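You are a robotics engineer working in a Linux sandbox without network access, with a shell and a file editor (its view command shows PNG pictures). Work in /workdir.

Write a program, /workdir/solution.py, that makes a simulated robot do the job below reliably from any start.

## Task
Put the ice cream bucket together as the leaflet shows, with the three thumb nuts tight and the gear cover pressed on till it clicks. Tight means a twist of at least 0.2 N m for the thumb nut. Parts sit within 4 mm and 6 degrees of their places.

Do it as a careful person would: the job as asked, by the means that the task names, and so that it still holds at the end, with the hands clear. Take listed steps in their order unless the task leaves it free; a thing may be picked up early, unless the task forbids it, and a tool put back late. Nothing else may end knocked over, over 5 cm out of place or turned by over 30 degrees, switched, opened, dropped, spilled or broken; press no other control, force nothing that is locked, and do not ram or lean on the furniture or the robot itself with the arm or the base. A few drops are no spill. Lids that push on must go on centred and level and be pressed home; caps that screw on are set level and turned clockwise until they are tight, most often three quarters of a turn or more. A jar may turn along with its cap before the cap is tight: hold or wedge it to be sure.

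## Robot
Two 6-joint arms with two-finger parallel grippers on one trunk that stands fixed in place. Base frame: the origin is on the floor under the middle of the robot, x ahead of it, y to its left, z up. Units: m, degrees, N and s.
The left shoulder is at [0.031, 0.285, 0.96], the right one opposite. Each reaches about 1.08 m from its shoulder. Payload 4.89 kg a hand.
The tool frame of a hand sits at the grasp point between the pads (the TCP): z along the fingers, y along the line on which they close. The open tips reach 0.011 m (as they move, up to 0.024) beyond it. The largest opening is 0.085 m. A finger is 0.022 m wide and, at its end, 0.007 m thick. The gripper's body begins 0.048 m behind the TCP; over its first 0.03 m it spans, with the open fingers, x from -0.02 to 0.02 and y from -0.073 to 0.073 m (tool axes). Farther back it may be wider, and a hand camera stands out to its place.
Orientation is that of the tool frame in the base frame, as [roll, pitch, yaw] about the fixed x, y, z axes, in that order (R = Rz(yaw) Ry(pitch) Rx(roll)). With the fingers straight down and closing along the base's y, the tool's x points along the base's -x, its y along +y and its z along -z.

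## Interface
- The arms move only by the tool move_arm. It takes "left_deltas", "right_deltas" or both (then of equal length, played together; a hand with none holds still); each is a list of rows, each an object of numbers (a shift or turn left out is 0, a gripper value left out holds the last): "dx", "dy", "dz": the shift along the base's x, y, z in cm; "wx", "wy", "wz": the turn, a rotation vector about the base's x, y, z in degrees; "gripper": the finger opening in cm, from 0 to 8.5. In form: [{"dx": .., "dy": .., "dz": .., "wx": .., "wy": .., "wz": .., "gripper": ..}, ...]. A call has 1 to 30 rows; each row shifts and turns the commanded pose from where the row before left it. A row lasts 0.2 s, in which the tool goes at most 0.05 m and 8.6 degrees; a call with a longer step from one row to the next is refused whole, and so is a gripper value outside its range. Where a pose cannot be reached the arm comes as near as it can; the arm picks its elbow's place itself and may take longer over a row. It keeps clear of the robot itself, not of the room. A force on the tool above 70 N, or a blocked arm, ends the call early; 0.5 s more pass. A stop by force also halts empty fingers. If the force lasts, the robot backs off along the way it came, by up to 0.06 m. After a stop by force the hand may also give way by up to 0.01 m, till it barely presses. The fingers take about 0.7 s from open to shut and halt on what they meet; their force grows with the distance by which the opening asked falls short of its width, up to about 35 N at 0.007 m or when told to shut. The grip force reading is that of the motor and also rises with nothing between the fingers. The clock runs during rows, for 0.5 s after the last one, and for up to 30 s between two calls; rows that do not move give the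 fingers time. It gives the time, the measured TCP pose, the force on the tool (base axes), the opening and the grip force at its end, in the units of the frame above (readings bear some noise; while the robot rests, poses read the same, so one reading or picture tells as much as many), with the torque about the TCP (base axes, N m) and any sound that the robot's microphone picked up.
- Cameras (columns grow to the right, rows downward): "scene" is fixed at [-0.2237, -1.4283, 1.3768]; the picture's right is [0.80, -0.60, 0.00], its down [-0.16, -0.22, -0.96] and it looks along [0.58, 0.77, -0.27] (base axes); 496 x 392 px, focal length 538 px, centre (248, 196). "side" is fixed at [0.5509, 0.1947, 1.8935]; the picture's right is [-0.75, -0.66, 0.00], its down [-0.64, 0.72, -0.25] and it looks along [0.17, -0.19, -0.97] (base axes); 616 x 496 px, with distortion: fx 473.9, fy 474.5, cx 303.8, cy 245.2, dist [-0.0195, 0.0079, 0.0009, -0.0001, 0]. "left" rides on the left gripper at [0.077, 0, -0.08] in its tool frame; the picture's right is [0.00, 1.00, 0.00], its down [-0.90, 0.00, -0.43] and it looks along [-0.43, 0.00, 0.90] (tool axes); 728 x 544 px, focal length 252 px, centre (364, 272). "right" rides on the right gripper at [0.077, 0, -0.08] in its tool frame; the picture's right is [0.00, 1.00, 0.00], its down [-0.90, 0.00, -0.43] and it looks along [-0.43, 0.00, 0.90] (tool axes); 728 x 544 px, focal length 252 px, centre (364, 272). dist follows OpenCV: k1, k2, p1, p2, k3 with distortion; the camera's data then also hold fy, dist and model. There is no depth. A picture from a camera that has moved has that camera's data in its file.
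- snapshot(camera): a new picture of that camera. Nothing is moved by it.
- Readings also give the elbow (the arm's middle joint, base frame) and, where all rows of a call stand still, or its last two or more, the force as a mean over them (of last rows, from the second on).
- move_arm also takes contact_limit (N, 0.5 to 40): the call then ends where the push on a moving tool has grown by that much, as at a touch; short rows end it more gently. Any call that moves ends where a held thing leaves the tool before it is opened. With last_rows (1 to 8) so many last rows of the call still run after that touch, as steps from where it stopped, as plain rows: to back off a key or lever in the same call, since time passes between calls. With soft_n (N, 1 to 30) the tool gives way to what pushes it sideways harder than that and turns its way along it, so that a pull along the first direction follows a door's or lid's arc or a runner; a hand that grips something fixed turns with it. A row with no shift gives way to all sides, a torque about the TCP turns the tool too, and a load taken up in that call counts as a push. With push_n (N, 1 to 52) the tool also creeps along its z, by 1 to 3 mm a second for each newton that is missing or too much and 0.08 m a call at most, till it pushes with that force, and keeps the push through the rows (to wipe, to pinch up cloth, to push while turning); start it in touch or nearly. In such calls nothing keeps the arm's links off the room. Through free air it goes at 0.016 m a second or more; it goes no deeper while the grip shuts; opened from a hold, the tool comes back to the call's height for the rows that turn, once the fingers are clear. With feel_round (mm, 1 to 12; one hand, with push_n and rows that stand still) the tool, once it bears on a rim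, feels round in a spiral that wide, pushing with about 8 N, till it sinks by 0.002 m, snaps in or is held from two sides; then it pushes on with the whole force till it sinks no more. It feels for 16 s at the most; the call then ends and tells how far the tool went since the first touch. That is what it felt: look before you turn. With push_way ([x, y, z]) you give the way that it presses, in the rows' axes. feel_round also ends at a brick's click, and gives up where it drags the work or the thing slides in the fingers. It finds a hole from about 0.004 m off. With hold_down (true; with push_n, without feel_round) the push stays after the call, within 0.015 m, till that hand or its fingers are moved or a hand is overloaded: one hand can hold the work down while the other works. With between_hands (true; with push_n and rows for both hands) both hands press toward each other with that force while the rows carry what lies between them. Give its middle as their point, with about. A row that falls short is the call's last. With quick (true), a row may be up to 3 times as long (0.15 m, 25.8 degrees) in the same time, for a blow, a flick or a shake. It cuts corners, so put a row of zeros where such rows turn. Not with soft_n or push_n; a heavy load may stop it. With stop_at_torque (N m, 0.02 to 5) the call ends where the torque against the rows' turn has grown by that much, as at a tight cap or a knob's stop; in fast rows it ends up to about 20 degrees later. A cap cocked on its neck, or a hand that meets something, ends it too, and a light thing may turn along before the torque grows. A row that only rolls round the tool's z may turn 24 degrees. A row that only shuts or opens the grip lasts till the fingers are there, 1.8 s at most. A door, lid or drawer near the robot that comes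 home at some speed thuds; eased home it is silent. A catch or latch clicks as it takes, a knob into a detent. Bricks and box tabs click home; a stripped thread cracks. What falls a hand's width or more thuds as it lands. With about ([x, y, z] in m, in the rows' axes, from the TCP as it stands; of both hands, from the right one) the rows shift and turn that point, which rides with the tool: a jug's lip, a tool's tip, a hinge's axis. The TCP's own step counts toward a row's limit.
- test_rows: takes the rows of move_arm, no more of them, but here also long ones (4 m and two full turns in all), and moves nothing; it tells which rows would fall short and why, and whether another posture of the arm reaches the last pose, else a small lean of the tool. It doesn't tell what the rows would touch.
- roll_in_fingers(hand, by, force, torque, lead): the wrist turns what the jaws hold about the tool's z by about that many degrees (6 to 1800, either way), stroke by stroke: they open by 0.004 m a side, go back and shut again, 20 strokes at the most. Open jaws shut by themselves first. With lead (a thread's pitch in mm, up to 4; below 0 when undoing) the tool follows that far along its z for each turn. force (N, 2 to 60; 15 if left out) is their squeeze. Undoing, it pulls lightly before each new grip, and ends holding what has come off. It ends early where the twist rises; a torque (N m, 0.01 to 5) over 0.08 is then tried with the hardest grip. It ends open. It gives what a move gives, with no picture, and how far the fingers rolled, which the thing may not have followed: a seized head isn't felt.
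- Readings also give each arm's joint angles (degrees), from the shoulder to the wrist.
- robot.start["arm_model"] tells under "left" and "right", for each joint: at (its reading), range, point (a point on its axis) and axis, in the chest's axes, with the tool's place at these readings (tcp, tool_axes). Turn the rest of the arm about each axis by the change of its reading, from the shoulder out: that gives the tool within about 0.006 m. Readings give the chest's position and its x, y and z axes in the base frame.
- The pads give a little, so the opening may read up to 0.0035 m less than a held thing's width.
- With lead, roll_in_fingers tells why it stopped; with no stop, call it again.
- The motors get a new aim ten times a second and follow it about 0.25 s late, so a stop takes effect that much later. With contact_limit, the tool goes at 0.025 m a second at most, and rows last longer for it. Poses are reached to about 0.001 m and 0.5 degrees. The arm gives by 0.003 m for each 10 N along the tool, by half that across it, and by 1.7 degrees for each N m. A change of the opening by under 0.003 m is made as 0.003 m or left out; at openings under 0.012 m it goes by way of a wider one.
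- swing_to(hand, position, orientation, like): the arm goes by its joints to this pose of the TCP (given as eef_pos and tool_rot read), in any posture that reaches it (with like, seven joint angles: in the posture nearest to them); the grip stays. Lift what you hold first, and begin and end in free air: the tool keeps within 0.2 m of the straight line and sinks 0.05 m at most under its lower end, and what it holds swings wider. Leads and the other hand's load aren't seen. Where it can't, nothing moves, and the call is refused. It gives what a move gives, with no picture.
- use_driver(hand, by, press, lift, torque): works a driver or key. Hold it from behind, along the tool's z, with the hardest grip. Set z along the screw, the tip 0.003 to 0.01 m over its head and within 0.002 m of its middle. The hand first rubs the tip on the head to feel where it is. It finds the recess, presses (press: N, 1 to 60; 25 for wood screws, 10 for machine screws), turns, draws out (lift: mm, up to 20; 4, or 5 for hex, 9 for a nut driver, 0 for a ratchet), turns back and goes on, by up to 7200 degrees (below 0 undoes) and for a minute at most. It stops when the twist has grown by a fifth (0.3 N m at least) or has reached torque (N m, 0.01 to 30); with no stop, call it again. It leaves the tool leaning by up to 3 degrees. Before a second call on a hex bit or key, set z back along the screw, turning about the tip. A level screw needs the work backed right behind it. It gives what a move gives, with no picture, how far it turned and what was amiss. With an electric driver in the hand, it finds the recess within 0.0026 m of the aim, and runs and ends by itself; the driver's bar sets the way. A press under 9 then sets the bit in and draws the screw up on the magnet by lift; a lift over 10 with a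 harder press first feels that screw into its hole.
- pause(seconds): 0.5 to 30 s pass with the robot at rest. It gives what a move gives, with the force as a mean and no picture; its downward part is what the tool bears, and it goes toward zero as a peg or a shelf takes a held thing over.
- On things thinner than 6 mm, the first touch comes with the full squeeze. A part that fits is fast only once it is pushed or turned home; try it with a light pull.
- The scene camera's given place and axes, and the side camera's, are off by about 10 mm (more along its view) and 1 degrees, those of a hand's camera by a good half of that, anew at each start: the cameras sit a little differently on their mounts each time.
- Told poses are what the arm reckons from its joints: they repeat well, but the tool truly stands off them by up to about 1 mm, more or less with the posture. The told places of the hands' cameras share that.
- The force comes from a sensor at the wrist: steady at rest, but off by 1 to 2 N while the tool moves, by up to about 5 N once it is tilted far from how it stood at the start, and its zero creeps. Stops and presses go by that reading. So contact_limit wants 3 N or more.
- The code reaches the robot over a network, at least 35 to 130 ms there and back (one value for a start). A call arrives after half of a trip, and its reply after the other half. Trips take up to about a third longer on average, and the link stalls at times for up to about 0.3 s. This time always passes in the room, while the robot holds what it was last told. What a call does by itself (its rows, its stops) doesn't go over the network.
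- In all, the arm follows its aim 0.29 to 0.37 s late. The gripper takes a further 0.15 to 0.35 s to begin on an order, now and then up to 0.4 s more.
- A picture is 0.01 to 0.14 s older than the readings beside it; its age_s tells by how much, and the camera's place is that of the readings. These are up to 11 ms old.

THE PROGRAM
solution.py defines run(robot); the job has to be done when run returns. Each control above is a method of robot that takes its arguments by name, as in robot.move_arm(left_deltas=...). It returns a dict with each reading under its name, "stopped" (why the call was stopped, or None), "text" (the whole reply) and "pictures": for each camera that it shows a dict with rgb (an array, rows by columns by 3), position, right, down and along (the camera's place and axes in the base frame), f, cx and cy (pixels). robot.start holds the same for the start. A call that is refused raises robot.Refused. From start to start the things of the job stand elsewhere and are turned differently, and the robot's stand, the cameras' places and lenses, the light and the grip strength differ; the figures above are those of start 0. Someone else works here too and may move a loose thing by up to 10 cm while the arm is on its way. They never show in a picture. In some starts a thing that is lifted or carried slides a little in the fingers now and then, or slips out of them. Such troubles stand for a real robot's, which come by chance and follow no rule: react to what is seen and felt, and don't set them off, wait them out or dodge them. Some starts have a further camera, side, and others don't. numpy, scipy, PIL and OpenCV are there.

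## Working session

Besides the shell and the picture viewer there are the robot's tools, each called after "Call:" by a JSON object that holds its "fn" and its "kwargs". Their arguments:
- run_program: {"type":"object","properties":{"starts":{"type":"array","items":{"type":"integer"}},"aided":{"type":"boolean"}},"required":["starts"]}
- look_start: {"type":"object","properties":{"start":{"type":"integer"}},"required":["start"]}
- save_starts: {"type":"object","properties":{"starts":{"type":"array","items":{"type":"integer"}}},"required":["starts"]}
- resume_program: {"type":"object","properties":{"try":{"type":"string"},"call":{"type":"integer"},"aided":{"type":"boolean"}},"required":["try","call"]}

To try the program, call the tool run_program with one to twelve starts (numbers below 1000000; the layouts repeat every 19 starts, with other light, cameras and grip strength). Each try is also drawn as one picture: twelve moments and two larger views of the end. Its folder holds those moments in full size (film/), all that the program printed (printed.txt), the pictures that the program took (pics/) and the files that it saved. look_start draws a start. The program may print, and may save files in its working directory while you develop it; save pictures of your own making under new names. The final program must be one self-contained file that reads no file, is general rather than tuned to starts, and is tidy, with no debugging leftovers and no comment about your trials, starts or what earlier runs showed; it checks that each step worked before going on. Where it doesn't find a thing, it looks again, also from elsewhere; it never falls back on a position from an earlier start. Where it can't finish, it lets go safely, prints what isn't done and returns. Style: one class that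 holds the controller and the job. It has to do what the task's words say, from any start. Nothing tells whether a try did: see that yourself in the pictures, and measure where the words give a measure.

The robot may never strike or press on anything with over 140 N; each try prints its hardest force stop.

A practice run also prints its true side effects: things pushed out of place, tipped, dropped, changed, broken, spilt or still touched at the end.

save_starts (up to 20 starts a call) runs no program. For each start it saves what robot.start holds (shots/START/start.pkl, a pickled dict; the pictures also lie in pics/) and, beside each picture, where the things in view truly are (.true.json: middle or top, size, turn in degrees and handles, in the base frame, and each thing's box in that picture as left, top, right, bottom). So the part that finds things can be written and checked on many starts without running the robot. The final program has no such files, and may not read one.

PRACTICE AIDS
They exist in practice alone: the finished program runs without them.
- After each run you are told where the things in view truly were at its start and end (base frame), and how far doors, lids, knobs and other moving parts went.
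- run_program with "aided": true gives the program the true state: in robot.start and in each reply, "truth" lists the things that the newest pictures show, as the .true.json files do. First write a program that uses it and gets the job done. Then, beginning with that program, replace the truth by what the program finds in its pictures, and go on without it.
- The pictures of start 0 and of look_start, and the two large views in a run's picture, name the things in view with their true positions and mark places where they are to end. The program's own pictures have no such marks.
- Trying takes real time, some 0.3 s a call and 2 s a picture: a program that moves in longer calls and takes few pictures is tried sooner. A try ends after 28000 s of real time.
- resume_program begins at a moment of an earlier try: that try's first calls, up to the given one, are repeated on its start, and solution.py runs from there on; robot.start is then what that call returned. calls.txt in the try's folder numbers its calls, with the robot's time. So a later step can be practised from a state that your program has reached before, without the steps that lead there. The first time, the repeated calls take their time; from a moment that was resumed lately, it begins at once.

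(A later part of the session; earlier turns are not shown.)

```bash
cd /workdir && cat src/e_see.py
```

```text
# ---------------------------------------------------------------- pictures

MIX = np.array([[0.35, 0.35, 0.35], [1, -1, 0], [0.3, 0.3, -0.6]], np.float32)


def told_camera(picture):
    camera = pose(picture['position'])
    camera[:3, :3] = Rotation.from_matrix(np.c_[picture['right'], picture['down'], picture['along']]).as_matrix()
    return camera


def make_view(picture, hand, gap, lens):
    """A hand camera's picture with the tool's pose; lens holds the camera's told and measured mount."""
    rgb = np.asarray(picture['rgb'], np.uint8)
    image = cv2.GaussianBlur(rgb.astype(np.float32) @ MIX.T, (0, 0), 0.6)
    return SimpleNamespace(hand=hand, tool=told_camera(picture) @ inverse(lens.told), gap=gap, lens=lens, rgb=rgb,
                           focal=picture['f'], centre=np.array([picture['cx'], picture['cy']]) - 0.5, clear=None,
                           image=image * np.float32(110 / np.percentile(image[::4, ::4, 0], 65)))


def camera_of(view):
    return view.tool @ view.lens.mount


def pixels(view, seen):
    """Where points given in the camera's frame show in the picture."""
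    return seen[..., :2] / np.maximum(seen[..., 2:], 0.005) * view.focal + view.centre


def clear_of_hand(view):
    """A mask of the picture without its border and the hand's own fingers."""
    if view.clear is None:
        view.clear = np.zeros(view.rgb.shape[:2], np.uint8)
        view.clear[4:-4, 4:-4] = 1
        for solid in finger_solids(view.gap):
            seen = carry(inverse(view.lens.mount), skin_of([solid], 0.012))
            hull = cv2.convexHull(np.round(pixels(view, seen[seen[:, 2] > 0.01])).astype(np.int32))
            cv2.fillConvexPoly(view.clear, hull, 0)
        view.clear = cv2.erode(view.clear, np.ones((5, 5), np.uint8))
    return view.clear


def read_at(image, uv):
    """The image's values at the nearest pixels; the border stands for all that lies outside."""
    at = np.clip(uv + 0.5, 0, [image.shape[1] - 1, image.shape[0] - 1]).astype(int)
    return image[at[..., 1], at[..., 0]]


@lru_cache(maxsize=None)
def sharp_edges(kind, spacing):
    edges = np.concatenate([edges_of(solid, spacing) for solid in SOLIDS[kind]])
    return edges[distance_to(SOLIDS[kind], edges[:, 0] + 0.0004 * edges[:, 2]) > 0.00012]


def outline(view, kind, place, others=()):
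    """Rows of (point, tangent), in a part's own frame, of the edges that the view shows of it."""
    camera = camera_of(view)
    eye = carry(inverse(place), camera[:3, 3])
    distance = np.linalg.norm(eye - np.mean(BOUNDS[kind], axis=0))
    spacing = 0.0015 if distance < 0.13 else 0.003 if distance < 0.28 else 0.005
    flanks = np.concatenate([edges_of(solid, spacing, eye) for solid in SOLIDS[kind]])
    flanks = flanks[distance_to(SOLIDS[kind], flanks[:, 0] + 0.0004 * flanks[:, 2]) > 0.00012]
    edges = np.concatenate([sharp_edges(kind, spacing), flanks])
    if kind != 'pads':
        edges = edges[read_at(clear_of_hand(view), pixels(view, carry(inverse(camera) @ place, edges[:, 0]))) > 0]
    edges = edges[first_hit(SOLIDS[kind], eye, edges[:, 0] + 0.0004 * edges[:, 2] - eye)[0] > 1]
    for other in others:
        eye = carry(inverse(other.pose), camera[:3, 3])
        rays = carry(inverse(other.pose) @ place, edges[:, 0] + 0.0004 * edges[:, 2]) - eye
        if (first_hit([HULLS[other.kind]], eye, rays)[0] < 1).any() or distance_to([HULLS[other.kind]], eye[None])[0] < 0:
            edges = edges[first_hit(SOLIDS[other.kind], eye, rays)[0] > 0.995]
    return edges[:, :2]


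def in_picture(view, edges, placing):
    """The edges' points in the camera's frame, their pixels and their normals in the picture."""
    seen = carry(placing, edges[:, 0])
    uv = pixels(view, seen)
    along = unit(pixels(view, carry(placing, edges[:, 0] + 1e-4 * edges[:, 1])) - uv)
    return seen, uv, along[:, ::-1] * (1, -1)


def nearest_edge(view, uv, normals, width):
    """For each pixel, how far along its normal the likeliest edge within the width lies, and its strength."""
    steps = np.arange(-width - 1, width + 1.01, 0.5)
    lines = []
    for side in (-0.7, 0.7):
        at = ((uv + side * normals[:, ::-1] * (1, -1))[:, None] + steps[:, None] * normals[:, None]).astype(np.float32)
        lines.append(cv2.remap(view.image, at[..., 0], at[..., 1], cv2.INTER_CUBIC, borderMode=cv2.BORDER_REPLICATE))
    middle = (lines[0] + lines[1]) / 2
    across = np.linalg.norm(middle[:, 2:] - middle[:, :-2], axis=2)
    along = np.linalg.norm(lines[0] - lines[1], axis=2)[:, 2:-2] / 1.4
    peak, steps = across[:, 1:-1], steps[2:-2]
    merit = peak / (peak + 12) * np.exp(-(steps / width) ** 2)
    merit *= (peak >= across[:, :-2]) & (peak > across[:, 2:]) & (peak > 1.4 * along)
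    row, best = np.arange(len(uv)), merit.argmax(1)
    before, top, after = (across[row, best + k] for k in range(3))
    return steps[best] + 0.25 * (before - after) / np.minimum(before - 2 * top + after, -1e-6), top * (merit.max(1) > 0)


def pulls(view, edges, place, width):
    """How the picture's edges pull on a part's pose and on the camera's mount: slopes, offsets and weights."""
    camera = camera_of(view)
    seen, uv, normals = in_picture(view, edges, inverse(camera) @ place)
    offsets, strength = nearest_edge(view, uv, normals, width)
    weights = (strength > 3) * strength / (strength + 10) / (1 + (offsets / (0.35 * width)) ** 2) ** 2
    slope = np.c_[normals, -(normals * seen[:, :2]).sum(1) / seen[:, 2]] * view.focal / seen[:, 2:]
    points, slope = carry(camera, seen), slope @ camera[:3, :3].T
    on_part = np.c_[slope, np.cross(points - place[:3, 3], slope)]
    on_mount = -np.c_[slope @ view.tool[:3, :3], np.cross(points - camera[:3, 3], slope) @ view.tool[:3, :3]]
    return SimpleNamespace(on_part=on_part, on_mount=on_mount, offsets=offsets, weights=weights,
                           met=(strength > 5) & (abs(offsets) < 0.9))


def grid_of(*axes):
    return np.stack(np.meshgrid(*axes, indexing='ij'), -1).reshape(-1, len(axes))


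def edge_tensor(image):
    """The direction (as a doubled angle) of the edge at each pixel, scaled by how sure an edge it is."""
    gx, gy = (cv2.Sobel(image, -1, k, 1 - k, scale=1 / 8) for k in (1, 0))
    a, b = (cv2.transform(product, np.ones((1, 3))) for product in (gx * gx - gy * gy, 2 * gx * gy))
    square = cv2.magnitude(a, b) + 4
    share = 1 / (square + 5 * cv2.sqrt(square))
    return cv2.merge([a * share, b * share])


def edge_support(view, tensor, edges, placings):
    """For each placing of a part in the camera's frame, how well the picture's edges bear its outline out."""
    normals = in_picture(view, edges, placings[len(placings) // 2])[2]
    doubled = np.c_[normals[:, 0] ** 2 - normals[:, 1] ** 2, 2 * normals[:, 0] * normals[:, 1]]
    uv = pixels(view, edges[:, 0] @ placings[:, :3, :3].transpose(0, 2, 1) + placings[:, None, :3, 3])
    return (read_at(tensor, uv) * doubled).sum(2).mean(1)


def find_pads(views):
    """Shifts a camera's mount till the open pads show where the pictures have them."""
    lens, edges = views[0].lens, outline(views[0], 'pads', views[0].tool)[::3]
    tensor = cv2.GaussianBlur(sum(edge_tensor(view.image) for view in views), (0, 0), 1.0)
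    for span, step in ((np.array([0.021, 0.018, 0.03]), 0.001), (np.full(3, 0.002), 0.0004)):
        shifts = grid_of(*[np.arange(-half, half + 1e-6, step) for half in span])
        support = []
        for some in np.array_split(shifts, 1 + len(shifts) // 4000):
            placings = np.tile(inverse(lens.mount), (len(some), 1, 1))
            placings[:, :3, 3] -= some @ lens.mount[:3, :3]
            support.append(edge_support(views[0], tensor, edges, placings))
        lens.mount = pose(shifts[np.concatenate(support).argmax()]) @ lens.mount


# ---------------------------------------------------------------- fitting models to pictures

SIGHT = 0.52


class Thing:
    def __init__(self, kind, place):
        self.kind, self.pose = kind, place


def body(things, shift, twist, axes=np.eye(3)):
    """Things that move as one in a fit, with how far they may be expected to: mm and degrees, along the axes."""
    weights = np.zeros((6, 6))
    for first, slack in ((0, np.ones(3) * shift / 1000), (3, np.radians(np.ones(3) * twist))):
        weights[first:first + 3, first:first + 3] = axes @ np.diag(slack ** -2.0) @ axes.T
    return SimpleNamespace(things=things, weights=weights, before=things[0].pose.copy())


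def standing(thing, shift=10):
    """The body of a thing that stands on the table."""
    if thing.kind == 'crank':
        return body([thing], (shift, shift, 3), (4, 4, 10))
    return body([thing], (shift, shift, 0.1), (0.05, 0.05, 10 if thing.kind in TURNED else 0.01))


def sightings(views, thing, scene):
    """The views that show a thing from near enough, each with its outline there."""
    others = [other for other in scene if other is not thing]
    middle, found = carry(thing.pose, np.mean(BOUNDS[thing.kind], axis=0)), []
    for view in views:
        seen = carry(inverse(camera_of(view)), middle)
        if seen[2] > 0.02 and np.linalg.norm(seen) < SIGHT:
            edges = outline(view, thing.kind, thing.pose, others)
            if len(edges) >= 8:
                found.append((view, edges))
    return found


def adjust(views, bodies, scene, widths, lenses=()):
    """Moves the bodies, and the mounts of the lenses, till the models' edges lie on the pictures' edges."""
    size = 6 * (len(bodies) + len(lenses))
    lens_at = {id(lens): 6 * (len(bodies) + k) for k, lens in enumerate(lenses)}
    terms = [(6 * k, group, thing, view, edges) for k, group in enumerate(bodies) for thing in group.things
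             for view, edges in sightings(views, thing, scene)]
    terms += [(None, None, Thing('pads', view.tool), view, outline(view, 'pads', view.tool))
              for view in views if lenses and view.gap > WIDEST - 0.0005]
    for width in widths:
        normal, right = np.zeros((size, size)), np.zeros(size)
        for first, group, thing, view, edges in terms:
            pull, slopes = pulls(view, edges, thing.pose, width), np.zeros((len(edges), size))
            if group:
                lever = thing.pose[:3, 3] - group.things[0].pose[:3, 3]
                slopes[:, first:first + 6] = pull.on_part
                slopes[:, first + 3:first + 6] += np.cross(lever, pull.on_part[:, :3])
            if id(view.lens) in lens_at:
                slopes[:, lens_at[id(view.lens)]:][:, :6] = pull.on_mount
            normal += slopes.T * pull.weights @ slopes
            right += slopes.T * pull.weights @ pull.offsets
        priors = [(group.weights, difference(group.before, group.things[0].pose)) for group in bodies]
        priors += [(np.diag(np.repeat([0.01, 0.005], 3) ** -2), difference(lens.told, lens.mount)) for lens in lenses]
        for k, (weights, way_back) in enumerate(priors):
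            normal[6 * k:6 * k + 6, 6 * k:6 * k + 6] += weights
            right[6 * k:6 * k + 6] += weights @ way_back
        steps = np.linalg.solve(normal, right).reshape(-1, 6)
        for group, step in zip(bodies, steps):
            motion = nudged(group.things[0].pose, step) @ inverse(group.things[0].pose)
            for thing in group.things:
                thing.pose = motion @ thing.pose
        for lens, step in zip(lenses, steps[len(bodies):]):
            lens.mount = nudged(lens.mount, step)


def agreement(views, thing, scene):
    """The share of a thing's outline that the pictures show an edge for, and how many points were tried."""
    met = [pulls(view, edges, thing.pose, 2).met for view, edges in sightings(views, thing, scene)]
    count = sum(map(len, met))
    return sum(map(np.sum, met)) / (count + 5), count


def refit(views, thing, scene, shift, twist, axes=np.eye(3)):
    """Fits a thing that is about where it was thought to be; gives its agreement."""
    group = body([thing], shift, twist, axes)
    for widths in ((5, 4, 3), (2, 2)):
        adjust(views, [group], scene, widths)
    return agreement(views, thing, scene)


def hunt(views, thing, scene, shift, twist, axes, pivot):
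    """The best fit of a thing that may have shifted and turned about the pivot by that much, with its agreement."""
    seen = sightings(views, thing, scene)
    tensors = [cv2.GaussianBlur(edge_tensor(view.image), (0, 0), 2.0) for view, _ in seen]
    span = np.r_[np.ones(3) * shift / 1000, np.radians(np.ones(3) * twist)]
    chance = np.random.default_rng(0)
    steps = chance.uniform(-1, 1, (4000, 6)) * span
    for narrowing in (0.2, 0.08, 0):
        places = np.tile(pose(-pivot) @ thing.pose, (len(steps), 1, 1))
        places[:, :3] = Rotation.from_rotvec(steps[:, 3:] @ axes.T).as_matrix() @ places[:, :3]
        places[:, :3, 3] += pivot + steps[:, :3] @ axes.T
        support = sum((edge_support(view, tensor, edges[::1 + len(edges) // 120], inverse(camera_of(view)) @ places)
                       for (view, edges), tensor in zip(seen, tensors)), np.zeros(len(places)))
        steps = np.repeat(steps[np.argsort(-support)[:40]], 50, axis=0) + chance.normal(size=(2000, 6)) * span * narrowing
    found = Thing(thing.kind, places[support.argmax()])
    others = [other for other in scene if other is not thing]
    share = refit(views, found, others, np.array(shift) / 3, np.array(twist) / 3, axes)[0]
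    return found.pose, share


def slot_of(views, cover, scene):
    """The yaw, in the cover's own frame, at which its red wall has a gap; None if the views show none."""
    angles, heights = np.meshgrid(np.radians(np.arange(360)), np.arange(0.004, 0.03, 0.002))
    normals = np.stack([np.cos(angles), np.sin(angles), 0 * angles], -1).reshape(-1, 3)
    points = 0.034 * normals + np.outer(heights.ravel(), UP)
    redness, weight = np.zeros((2, 360))
    for view in views:
        eye = camera_of(view)[:3, 3]
        rays = carry(inverse(cover.pose), eye) - points
        uv = pixels(view, carry(inverse(camera_of(view)) @ cover.pose, points))
        facing = (unit(rays * (1, 1, 0)) * normals).sum(1)
        shown = np.maximum(facing - 0.35, 0) * read_at(clear_of_hand(view), uv) / np.linalg.norm(rays, axis=1) ** 2
        for other in (other for other in scene if other is not cover):
            origin = carry(inverse(other.pose), eye)
            shown *= first_hit(SOLIDS[other.kind], origin, carry(inverse(other.pose) @ cover.pose, points) - origin)[0] > 1
        at = uv.astype(np.float32)[None]
        red, green, _ = cv2.remap(view.rgb, at[..., 0], at[..., 1], cv2.INTER_LINEAR)[0].T.astype(float)
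        redness += (shown * np.clip((red - green) / (red + green + 20), 0, 0.2) / 0.2).reshape(-1, 360).sum(0)
        weight += shown.reshape(-1, 360).sum(0)
    around = (np.arange(360)[:, None] + np.arange(-26, 27)) % 360
    profile, known = (redness / (weight + 1e-9))[around], (weight[around] > 5).all(1)
    contrast = known * (np.minimum(profile[:, :8].mean(1), profile[:, -8:].mean(1)) - profile[:, 14:-14].mean(1))
    best = contrast.argmax()
    if contrast[best] < 0.45:
        return None
    gap = np.clip(1.5 - 2 * profile[best] / np.percentile(profile[best], 85), 0, 1)
    return best + gap @ np.arange(-26, 27) / gap.sum()


# ---------------------------------------------------------------- finding things on the table

CELL = 0.0025
LAYER = 0.004
TURNED = dict(bucket=360, frame=360, dasher=180, rest=360, crank=360)
LOOKALIKE_YAWS = dict(bucket=(105, -105, 150, -150), rest=(180,))
CRANK_POSES = (pose(UP * 0.0942), pose(UP * 0.0044, pitch=-29), pose(UP * 0.0135, roll=88), pose(UP * 0.0135, roll=-88))


def new_sweep(views, low, high):
    """An area, to be mapped from above at any height."""
    size = tuple(int(n) for n in np.ceil((np.array(high) - low) / CELL))
    return SimpleNamespace(views=views, corner=np.array(low, float), size=size, layers={})


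def from_above(sweep, view, image, height, spread=1.6):
    """The image as a map of a level plane (rows along y), and how well the view shows each cell."""
    camera = inverse(camera_of(view))
    lens = np.array([[view.focal, 0, view.centre[0]], [0, view.focal, view.centre[1]], [0, 0, 1]])
    matrix = lens @ np.c_[camera[:3, :2] * CELL, carry(camera, (*sweep.corner, height))]
    mapped, clear = (cv2.warpPerspective(source, matrix, sweep.size, flags=cv2.INTER_LINEAR | cv2.WARP_INVERSE_MAP)
                     for source in (image, clear_of_hand(view)))
    eye = camera_of(view)[:3, 3]
    x, y = (np.arange(count, dtype=np.float32) for count in sweep.size)
    ahead = np.float32(matrix[2, 0]) * x + (np.float32(matrix[2, 1]) * y + np.float32(matrix[2, 2]))[:, None] > 0.02
    far = (x * CELL + np.float32(sweep.corner[0] - eye[0])) ** 2 + (y[:, None] * CELL + np.float32(sweep.corner[1] - eye[1])) ** 2
    steep = np.clip(1.4 - far / np.float32(spread * (eye[2] - height) ** 2 + 1e-6), 0, 1)
    return mapped, steep * (cv2.erode(clear, np.ones((3, 3), np.uint8)) & ahead)


def layer_of(sweep, level):
    """The edges that the views agree on at one height over the table."""
    if level not in sweep.layers:
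        total, weight = np.zeros((*sweep.size[::-1], 2), np.float32), np.float32(0.4)
        for view in sweep.views:
            mapped, shown = from_above(sweep, view, view.image, TABLE + level * LAYER)
            total += edge_tensor(mapped) * shown[..., None]
            weight = weight + shown
        sweep.layers[level] = cv2.split(cv2.GaussianBlur(total / weight[..., None], (0, 0), 0.6))
    return sweep.layers[level]


def top_edges(kind, resting):
    """Rows of (point, tangent) of the edges that a resting part shows from above."""
    eye = carry(inverse(resting), carry(resting, np.mean(BOUNDS[kind], axis=0)) + 3 * UP)
    spacing = max(0.002, np.linalg.norm(np.subtract(*BOUNDS[kind])[:2]) / 35)
    edges = np.concatenate([edges_of(solid, spacing, where) for solid in SOLIDS[kind] for where in (None, eye)])
    outer = edges[:, 0] + 0.0004 * edges[:, 2]
    edges = edges[(distance_to(SOLIDS[kind], outer) > 0.00012) & (first_hit(SOLIDS[kind], eye, outer - eye)[0] > 1)]
    edges = edges @ resting[:3, :3].T + np.outer((1, 0, 0), resting[:3, 3])
    edges = edges[(abs(edges[:, 1, 2]) < 0.7) & (edges[:, 2, 2] > -0.3)]
    return edges[::1 + len(edges) // 150, :2]


def likely_places(sweep, kind, resting, count, about_yaw):
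    """The poses at which a part's top edges best fit the mapped ones, each with its score."""
    edges = top_edges(kind, resting)
    middle = (edges[:, 0].min(0) + edges[:, 0].max(0)) / 2 * (1, 1, 0) * (kind == 'crank')
    reach = np.hypot(*(edges[:, 0] - middle)[:, :2].T).max()
    yaws = np.arange(0, TURNED[kind], math.degrees(0.0055 / reach)) if kind in TURNED else [0]
    yaws = [yaw for yaw in yaws if about_yaw is None or abs(wrap(yaw - about_yaw)) < 45]
    layers = [layer_of(sweep, round(z / LAYER)) for z in edges[:, 0, 2]]
    (wide, high), rim = sweep.size, int(reach / CELL) + 2
    best, best_yaw = np.zeros((high, wide), np.float32), np.zeros((high, wide))
    for yaw in yaws:
        score = np.zeros((high + 2 * rim, wide + 2 * rim), np.float32)
        points, tangents = (edges - [middle, (0, 0, 0)]).transpose(1, 0, 2) @ turn(UP, yaw).T
        doubled = 2 * np.arctan2(tangents[:, 1], tangents[:, 0]) + np.pi
        for (x, y), angle, (a, b) in zip(rim - np.round(points[:, :2] / CELL).astype(int), doubled, layers):
            score[y:y + high, x:x + wide] += cv2.addWeighted(a, math.cos(angle), b, math.sin(angle), 0)
        score = score[rim:-rim, rim:-rim] / len(edges)
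        best_yaw[score > best] = yaw
        best = np.maximum(best, score)
    places = []
    for _ in range(count):
        y, x = np.unravel_index(best.argmax(), best.shape)
        places.append((best[y, x], pose((*(sweep.corner + CELL * np.array([x, y])), TABLE), best_yaw[y, x]) @ pose(-middle) @ resting))
        cv2.circle(best, (int(x), int(y)), 6, 0, -1)
    return places


def overlap(thing, other):
    depths = distance_to(SOLIDS[other.kind], carry(inverse(other.pose) @ thing.pose, SKINS[thing.kind]))
    return depths.min() < -0.003 or np.median(depths) < 0.004


def search(sweep, kind, scene, count=1, about_yaw=None):
    """Up to so many things of a kind that the sweep's pictures show apart from the scene's things."""
    restings, tries = (CRANK_POSES, 10) if kind == 'crank' else ([pose()], count + 3)
    places = [found for resting in restings for found in likely_places(sweep, kind, resting, tries, about_yaw)]
    places = [place for _, place in sorted(places, key=lambda found: -found[0])[:tries]]
    if about_yaw is None:
        places += [places[0] @ pose(yaw=yaw) for yaw in LOOKALIKE_YAWS.get(kind, ())]
    rated = []
    for place in places:
        thing = Thing(kind, place)
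        if not any(overlap(thing, other) for other in scene):
            adjust(sweep.views, [standing(thing)], scene, (4, 3, 2, 2))
            rated.append((agreement(sweep.views, thing, scene)[0], thing))
    found = []
    for share, thing in sorted(rated, key=lambda r: -r[0]):
        if share > (0.4 if kind in ('crank', 'rest') else 0.5) and not any(overlap(thing, other) for other in found):
            found.append(thing)
    return found[:count]


def footprints(area, clouds):
    """A map that has 1 within the hull of each cloud of points, seen from above."""
    covered = np.zeros(area.size[::-1], np.uint8)
    for points in clouds:
        if len(points):
            cv2.fillConvexPoly(covered, cv2.convexHull(np.round((points[:, :2] - area.corner) / CELL).astype(np.int32)), 1)
    return covered


def distances_from(covered):
    return CELL * cv2.distanceTransform(1 - covered, cv2.DIST_L2, 5)


def on_map(area, values, points):
    return read_at(values, (np.asarray(points)[..., :2] - area.corner) / CELL)


def map_table(sweep, scene):
    """Maps of the distance to the table's edge, and to whatever else than the scene's things stands on it."""
    feet = footprints(sweep, [skin_now(thing) for thing in scene])
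    between = footprints(sweep, [np.array([thing.pose[:3, 3] for thing in scene])]) > cv2.dilate(feet, np.ones((25, 25)))
    bare, shown = np.zeros((2, *feet.shape))
    for hand in HANDS:
        maps = [from_above(sweep, view, cv2.blur(np.log(view.rgb + np.float32(8)), (3, 3)), TABLE, 6)
                for view in sweep.views if view.hand == hand]
        maps = [(logs[..., ::2] - logs[..., 1:2], weight > 0) for logs, weight in maps]
        hues = np.concatenate([hue[seen & between] for hue, seen in maps])
        usual = max(hues[::len(hues) // 100], key=lambda hue: (abs(hues[::20] - hue).max(1) < 0.05).sum())
        bare += sum(seen & (np.linalg.norm(hue - usual, axis=2) < 0.12) for hue, seen in maps)
        shown += sum(seen for _, seen in maps)
    mostly = cv2.morphologyEx((bare > 0.5 * shown).astype(np.uint8), cv2.MORPH_OPEN, np.ones((5, 5)))
    border = max(cv2.findContours(mostly, cv2.RETR_EXTERNAL, cv2.CHAIN_APPROX_SIMPLE)[0], key=cv2.contourArea)
    top = footprints(sweep, [cv2.boxPoints(cv2.minAreaRect(border)) * CELL + sweep.corner])
    clutter = cv2.morphologyEx(top & (bare == 0) & (feet == 0), cv2.MORPH_OPEN, np.ones((13, 13)))
    return SimpleNamespace(corner=sweep.corner, size=sweep.size, inside=distances_from(1 - top), apart=distances_from(clutter))
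```

```bash
cd /workdir && cat src/a_geo.py src/b_parts.py
```

```text
"""Puts the ice cream bucket together: can, dasher, lid, frame, three nuts, crown gear, crank, cover."""
import math
from functools import lru_cache
from itertools import islice
from types import SimpleNamespace

import cv2
import numpy as np
from numpy.linalg import inv as inverse
from scipy.spatial.transform import Rotation

UP = np.array([0.0, 0.0, 1.0])


# ---------------------------------------------------------------- poses (4 x 4 matrices)

def turn(axis, degrees):
    return Rotation.from_rotvec(np.asarray(axis, float) * degrees, degrees=True).as_matrix()


def pose(place=(0, 0, 0), yaw=0.0, pitch=0.0, roll=0.0):
    out = np.eye(4)
    out[:3, :3] = Rotation.from_euler('xyz', [roll, pitch, yaw], degrees=True).as_matrix()
    out[:3, 3] = place
    return out


def carry(a, points):
    return np.asarray(points, float) @ a[:3, :3].T + a[:3, 3]


def nudged(a, step):
    """The pose shifted by step[:3] and turned about its own origin by step[3:] (rad), in the outer axes."""
    out = a.copy()
    out[:3, 3] += step[:3]
    out[:3, :3] = Rotation.from_rotvec(step[3:]).as_matrix() @ a[:3, :3]
    return out


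def difference(a, b):
    """The step that takes pose b to pose a."""
    return np.r_[a[:3, 3] - b[:3, 3], Rotation.from_matrix(a[:3, :3] @ b[:3, :3].T).as_rotvec()]


def yaw_of(a):
    return math.degrees(math.atan2(a[1, 0], a[0, 0]))


def lean_of(a):
    return math.degrees(math.acos(min(1.0, max(-1.0, a[2, 2]))))


def wrap(degrees, period=360.0):
    return (degrees + period / 2) % period - period / 2


def unit(v):
    return v / np.maximum(np.linalg.norm(v, axis=-1, keepdims=True), 1e-12)


# ---------------------------------------------------------------- solids (given in mm)

def rod(foot, length, radius, bore=0.0, along='z', yaw=0.0):
    """A cylinder or cone; radius and bore are one value, or one for each end."""
    frame = pose(yaw=yaw) @ pose(np.array(foot) / 1000, pitch=90 * (along == 'x'))
    return SimpleNamespace(frame=frame, half=None, length=length / 1000,
                           radius=np.ones(2) * radius / 1000, bore=np.ones(2) * bore / 1000)


def box(xs, ys, zs, yaw=0.0, roll=0.0):
    spans = np.array([xs, ys, zs]) / 1000
    return SimpleNamespace(frame=pose(yaw=yaw) @ pose(spans.mean(1), roll=roll),
                           half=(spans[:, 1] - spans[:, 0]) / 2)


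def cone_span(eye, rays, radius, length):
    """Where rays enter and leave an endless cone about z."""
    slope = (radius[1] - radius[0]) / length
    r0, dr = radius[0] + slope * eye[2], slope * rays[:, 2]
    a = rays[:, 0] ** 2 + rays[:, 1] ** 2 - dr ** 2
    a = np.where(abs(a) < 1e-14, 1e-14, a)
    b = rays[:, :2] @ eye[:2] - r0 * dr
    square = b * b - a * (eye[:2] @ eye[:2] - r0 ** 2)
    root = np.sqrt(np.maximum(square, 0))
    t0, t1 = (-b - root) / a, (-b + root) / a
    enter = np.where((a < 0) & (dr < 0), -np.inf, t0)
    leave = np.where((a < 0) & (dr > 0), np.inf, t1)
    missed = (square < 0) & (a > 0)
    return np.where(missed, np.inf, enter), np.where(missed, -np.inf, leave)


def first_hit(solids, eye, rays):
    """For each ray, the multiple of it at which it first meets a solid, and that solid's index (or -1)."""
    best, which = np.full(len(rays), np.inf), np.full(len(rays), -1)
    for index, solid in enumerate(solids):
        o = (eye - solid.frame[:3, 3]) @ solid.frame[:3, :3]
        d = rays @ solid.frame[:3, :3]
        d = np.where(abs(d) < 1e-12, 1e-12, d)
        if solid.half is not None:
            a, b = (-solid.half - o) / d, (solid.half - o) / d
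            enter, leave = np.minimum(a, b).max(1), np.maximum(a, b).min(1)
        else:
            a, b = -o[2] / d[:, 2], (solid.length - o[2]) / d[:, 2]
            enter, leave = cone_span(o, d, solid.radius, solid.length)
            enter, leave = np.maximum(enter, np.minimum(a, b)), np.minimum(leave, np.maximum(a, b))
            if solid.bore[0]:
                a, b = cone_span(o, d, solid.bore, solid.length)
                enter = np.where((a <= enter) & (enter <= b), b, enter)
        hit = (enter < leave) & (enter > 0) & (enter < best)
        best[hit], which[hit] = enter[hit], index
    return best, which


def distance_to(solids, points):
    """How far each point lies outside the nearest of the solids (below zero: inside)."""
    best = np.full(len(points), np.inf)
    for solid in solids:
        p = (points - solid.frame[:3, 3]) @ solid.frame[:3, :3]
        if solid.half is not None:
            over = abs(p) - solid.half
        else:
            share, r = np.clip(p[:, 2] / solid.length, 0, 1), np.hypot(p[:, 0], p[:, 1])
            radial = r - np.interp(share, [0, 1], solid.radius)
            if solid.bore[0]:
                radial = np.maximum(radial, np.interp(share, [0, 1], solid.bore) - r)
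            over = np.c_[radial, abs(p[:, 2] - solid.length / 2) - solid.length / 2]
        best = np.minimum(best, np.linalg.norm(np.maximum(over, 0), axis=1) + np.minimum(over.max(1), 0))
    return best


def stations(length, spacing):
    count = max(1, round(length / spacing))
    return (np.arange(count) + 0.5) / count


def edges_of(solid, spacing, eye=None):
    """Rows of (point, tangent, outward normal) on a solid's sharp edges, or on a rod's outline from an eye."""
    rows = []
    if solid.half is not None:
        for k in range(3 if eye is None else 0):
            for signs in ((1, 1), (1, -1), (-1, 1), (-1, -1)):
                out = np.insert(np.array(signs, float), k, 0)
                along = np.outer(2 * stations(2 * solid.half[k], spacing) - 1, np.eye(3)[k])
                rows.append(np.broadcast_arrays((out + along) * solid.half, np.eye(3)[k], unit(out)))
    elif eye is None:
        for radii, side in ((solid.radius, 1), (solid.bore, -1)):
            for end in (0, 1) if radii[0] else ():
                angle = 2 * np.pi * stations(max(2 * np.pi * radii[end], 16 * spacing), spacing)
                radial = np.c_[np.cos(angle), np.sin(angle), 0 * angle]
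                rows.append((radial * radii[end] + UP * end * solid.length, np.cross(UP, radial),
                             unit(side * radial + (2 * end - 1) * UP)))
    else:
        o = (eye - solid.frame[:3, 3]) @ solid.frame[:3, :3]
        slope = (solid.radius[1] - solid.radius[0]) / solid.length
        cosine = (solid.radius[0] + slope * o[2]) / max(math.hypot(o[0], o[1]), 1e-9)
        for side in (1, -1) if abs(cosine) < 0.95 else ():
            angle = math.atan2(o[1], o[0]) + side * math.acos(cosine)
            radial = np.array([math.cos(angle), math.sin(angle), 0])
            line = UP + slope * radial
            points = radial * solid.radius[0] + np.outer(stations(solid.length, spacing) * solid.length, line)
            rows.append(np.broadcast_arrays(points, unit(line), radial))
    if not rows:
        return np.zeros((0, 3, 3))
    rows = np.concatenate([np.stack(row, 1) for row in rows]) @ solid.frame[:3, :3].T
    rows[:, 0] += solid.frame[:3, 3]
    return rows


def skin_of(solids, spacing):
    """Points all over the solids' surfaces."""
    points = []
    for solid in solids:
        if solid.half is not None:
            steps = [np.linspace(-1, 1, 2 + int(2 * half / spacing)) for half in solid.half]
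            grid = np.stack(np.meshgrid(*steps), -1).reshape(-1, 3)
            own = grid[abs(grid).max(1) == 1] * solid.half
        else:
            angle, share = np.meshgrid(2 * np.pi * stations(2 * np.pi * solid.radius.max() + 4 * spacing, spacing),
                                       np.linspace(0, 1, 2 + int(solid.length / spacing)))
            radius = np.interp(share, [0, 1], solid.radius)
            own = np.stack([radius * np.cos(angle), radius * np.sin(angle), share * solid.length], -1).reshape(-1, 3)
        points.append(carry(solid.frame, own))
    points = np.concatenate(points)
    return points[distance_to(solids, points) > -0.0005]


# ---------------------------------------------------------------- the parts, each about the middle of its foot

STUDS = (75.0, 180.0, -75.0)
STUD_CIRCLE = 113.0


def forks(places, foot, seat):
    """Posts with a notch on top, for the crank's shaft."""
    solids = []
    for x in places:
        solids.append(box((x - 3.9, x + 3.9), (-10.9, 10.9), (foot, seat)))
        solids += [box((x - 3.9, x + 3.9), ys, (seat, seat + 13.5)) for ys in ((-10.9, -5.3), (5.3, 10.9))]
    return solids


def part_solids():
    def hoop(z):
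        radius = 88.3 + 11.9 * np.array([z, z + 13.2]) / 139.5
        return rod((0, 0, z), 13.2, radius, radius - 1)

    bucket = [rod((0, 0, 0), 139.5, (88.1, 100), (76.5, 88.7)), rod((0, 0, 0), 15, 80), hoop(16.2), hoop(98)]
    frame = [rod((0, 0, 0), 11, 37.1, 5.8), rod((0, 0, 11), 6.2, 31.6, 27.4),
             box((35, 114), (-10.6, 10.6), (0, 10))] + forks((46, 110.1), 10, 30.8)
    for yaw in STUDS:
        bucket += [box((98.7, 124.7), (-12.8, 12.8), (145.4, 150.8), yaw),
                   rod((STUD_CIRCLE, 0, 150.8), 23.4, 2.6, yaw=yaw)]
        frame += [box((35, 106), (-9.7, 9.7), (0, 10), yaw), rod((STUD_CIRCLE, 0, 0), 11.1, 12, 3.6, yaw=yaw)]
    dasher = [rod((0, 0, 0), 160.1, 4.9), rod((0, 0, 160.1), 4.3, (4.9, 3))]
    dasher += [box((-43.7, 43.7), (-2.1, 2.1), (z, z + 11.7)) for z in (0, 87.6)]
    dasher += [box((-2.1, 2.1), (-43.7, 43.7), (z, z + 11.5)) for z in (0, 29.8, 59.8)]
    dasher += [box((34.1, 43.7), (-1.7, 1.7), (11.7, 87.6), yaw) for yaw in (0, 180)]
    crank = [rod((x, 0, z), length, radius, along='x') for x, z, length, radius in (
        (14.1, 0, 11.1, 13.4), (25.2, 0, 105.5, 3.8), (100.5, 0, 4.2, 7.3), (115.5, 0, 4.2, 7.3),
        (135.7, -70, 20, (6.7, 9.7)), (155.7, -70, 28.3, 9.7), (184, -70, 7, (9.7, 6.5)))]
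    return dict(
        bucket=bucket, frame=frame, dasher=dasher,
        crank=crank + [box((130.7, 135.7), (-6.3, 6.3), (-77.3, 6.8))],
        rest=[box((-50.8, 50.8), (-39.7, 39.7), (0, 14.5))] + forks((-25.1, 38.9), 14.5, 90),
        can=[rod((0, 0, 0), 114.3, 48.1, 45.2), rod((0, 0, 0), 3, 45.2)],
        lid=[rod((0, 0, 0), 12.1, 52.4, 5.6), rod((0, 0, 12.1), 16.1, 14.9, 5.6)],
        nut=[rod((0, 0, 4.8), 11.4, 13.5, 2.8), rod((0, 0, 0), 4.8, 9, 2.8)],
        gear=[rod((0, 0, 0), 6.6, 26.1, 4.9), rod((0, 0, 6.6), 14.5, 10.5, 4.9)],
        cover=[rod((0, 0, 0), 44.3, 35.7), rod((0, 0, 44.3), 19.1, 9)],
        pads=[box((-10.3, 11.4), ys, (-26, 11.1)) for ys in ((42.5, 49), (-49, -42.5))])


SOLIDS = part_solids()
SKINS = {kind: skin_of(solids, 0.007) for kind, solids in SOLIDS.items()}
BOUNDS = {kind: (skin.min(0), skin.max(0)) for kind, skin in SKINS.items()}
HULLS = {kind: box(*(1000 * np.array(bounds).T + (-1, 1))) for kind, bounds in BOUNDS.items()}
```

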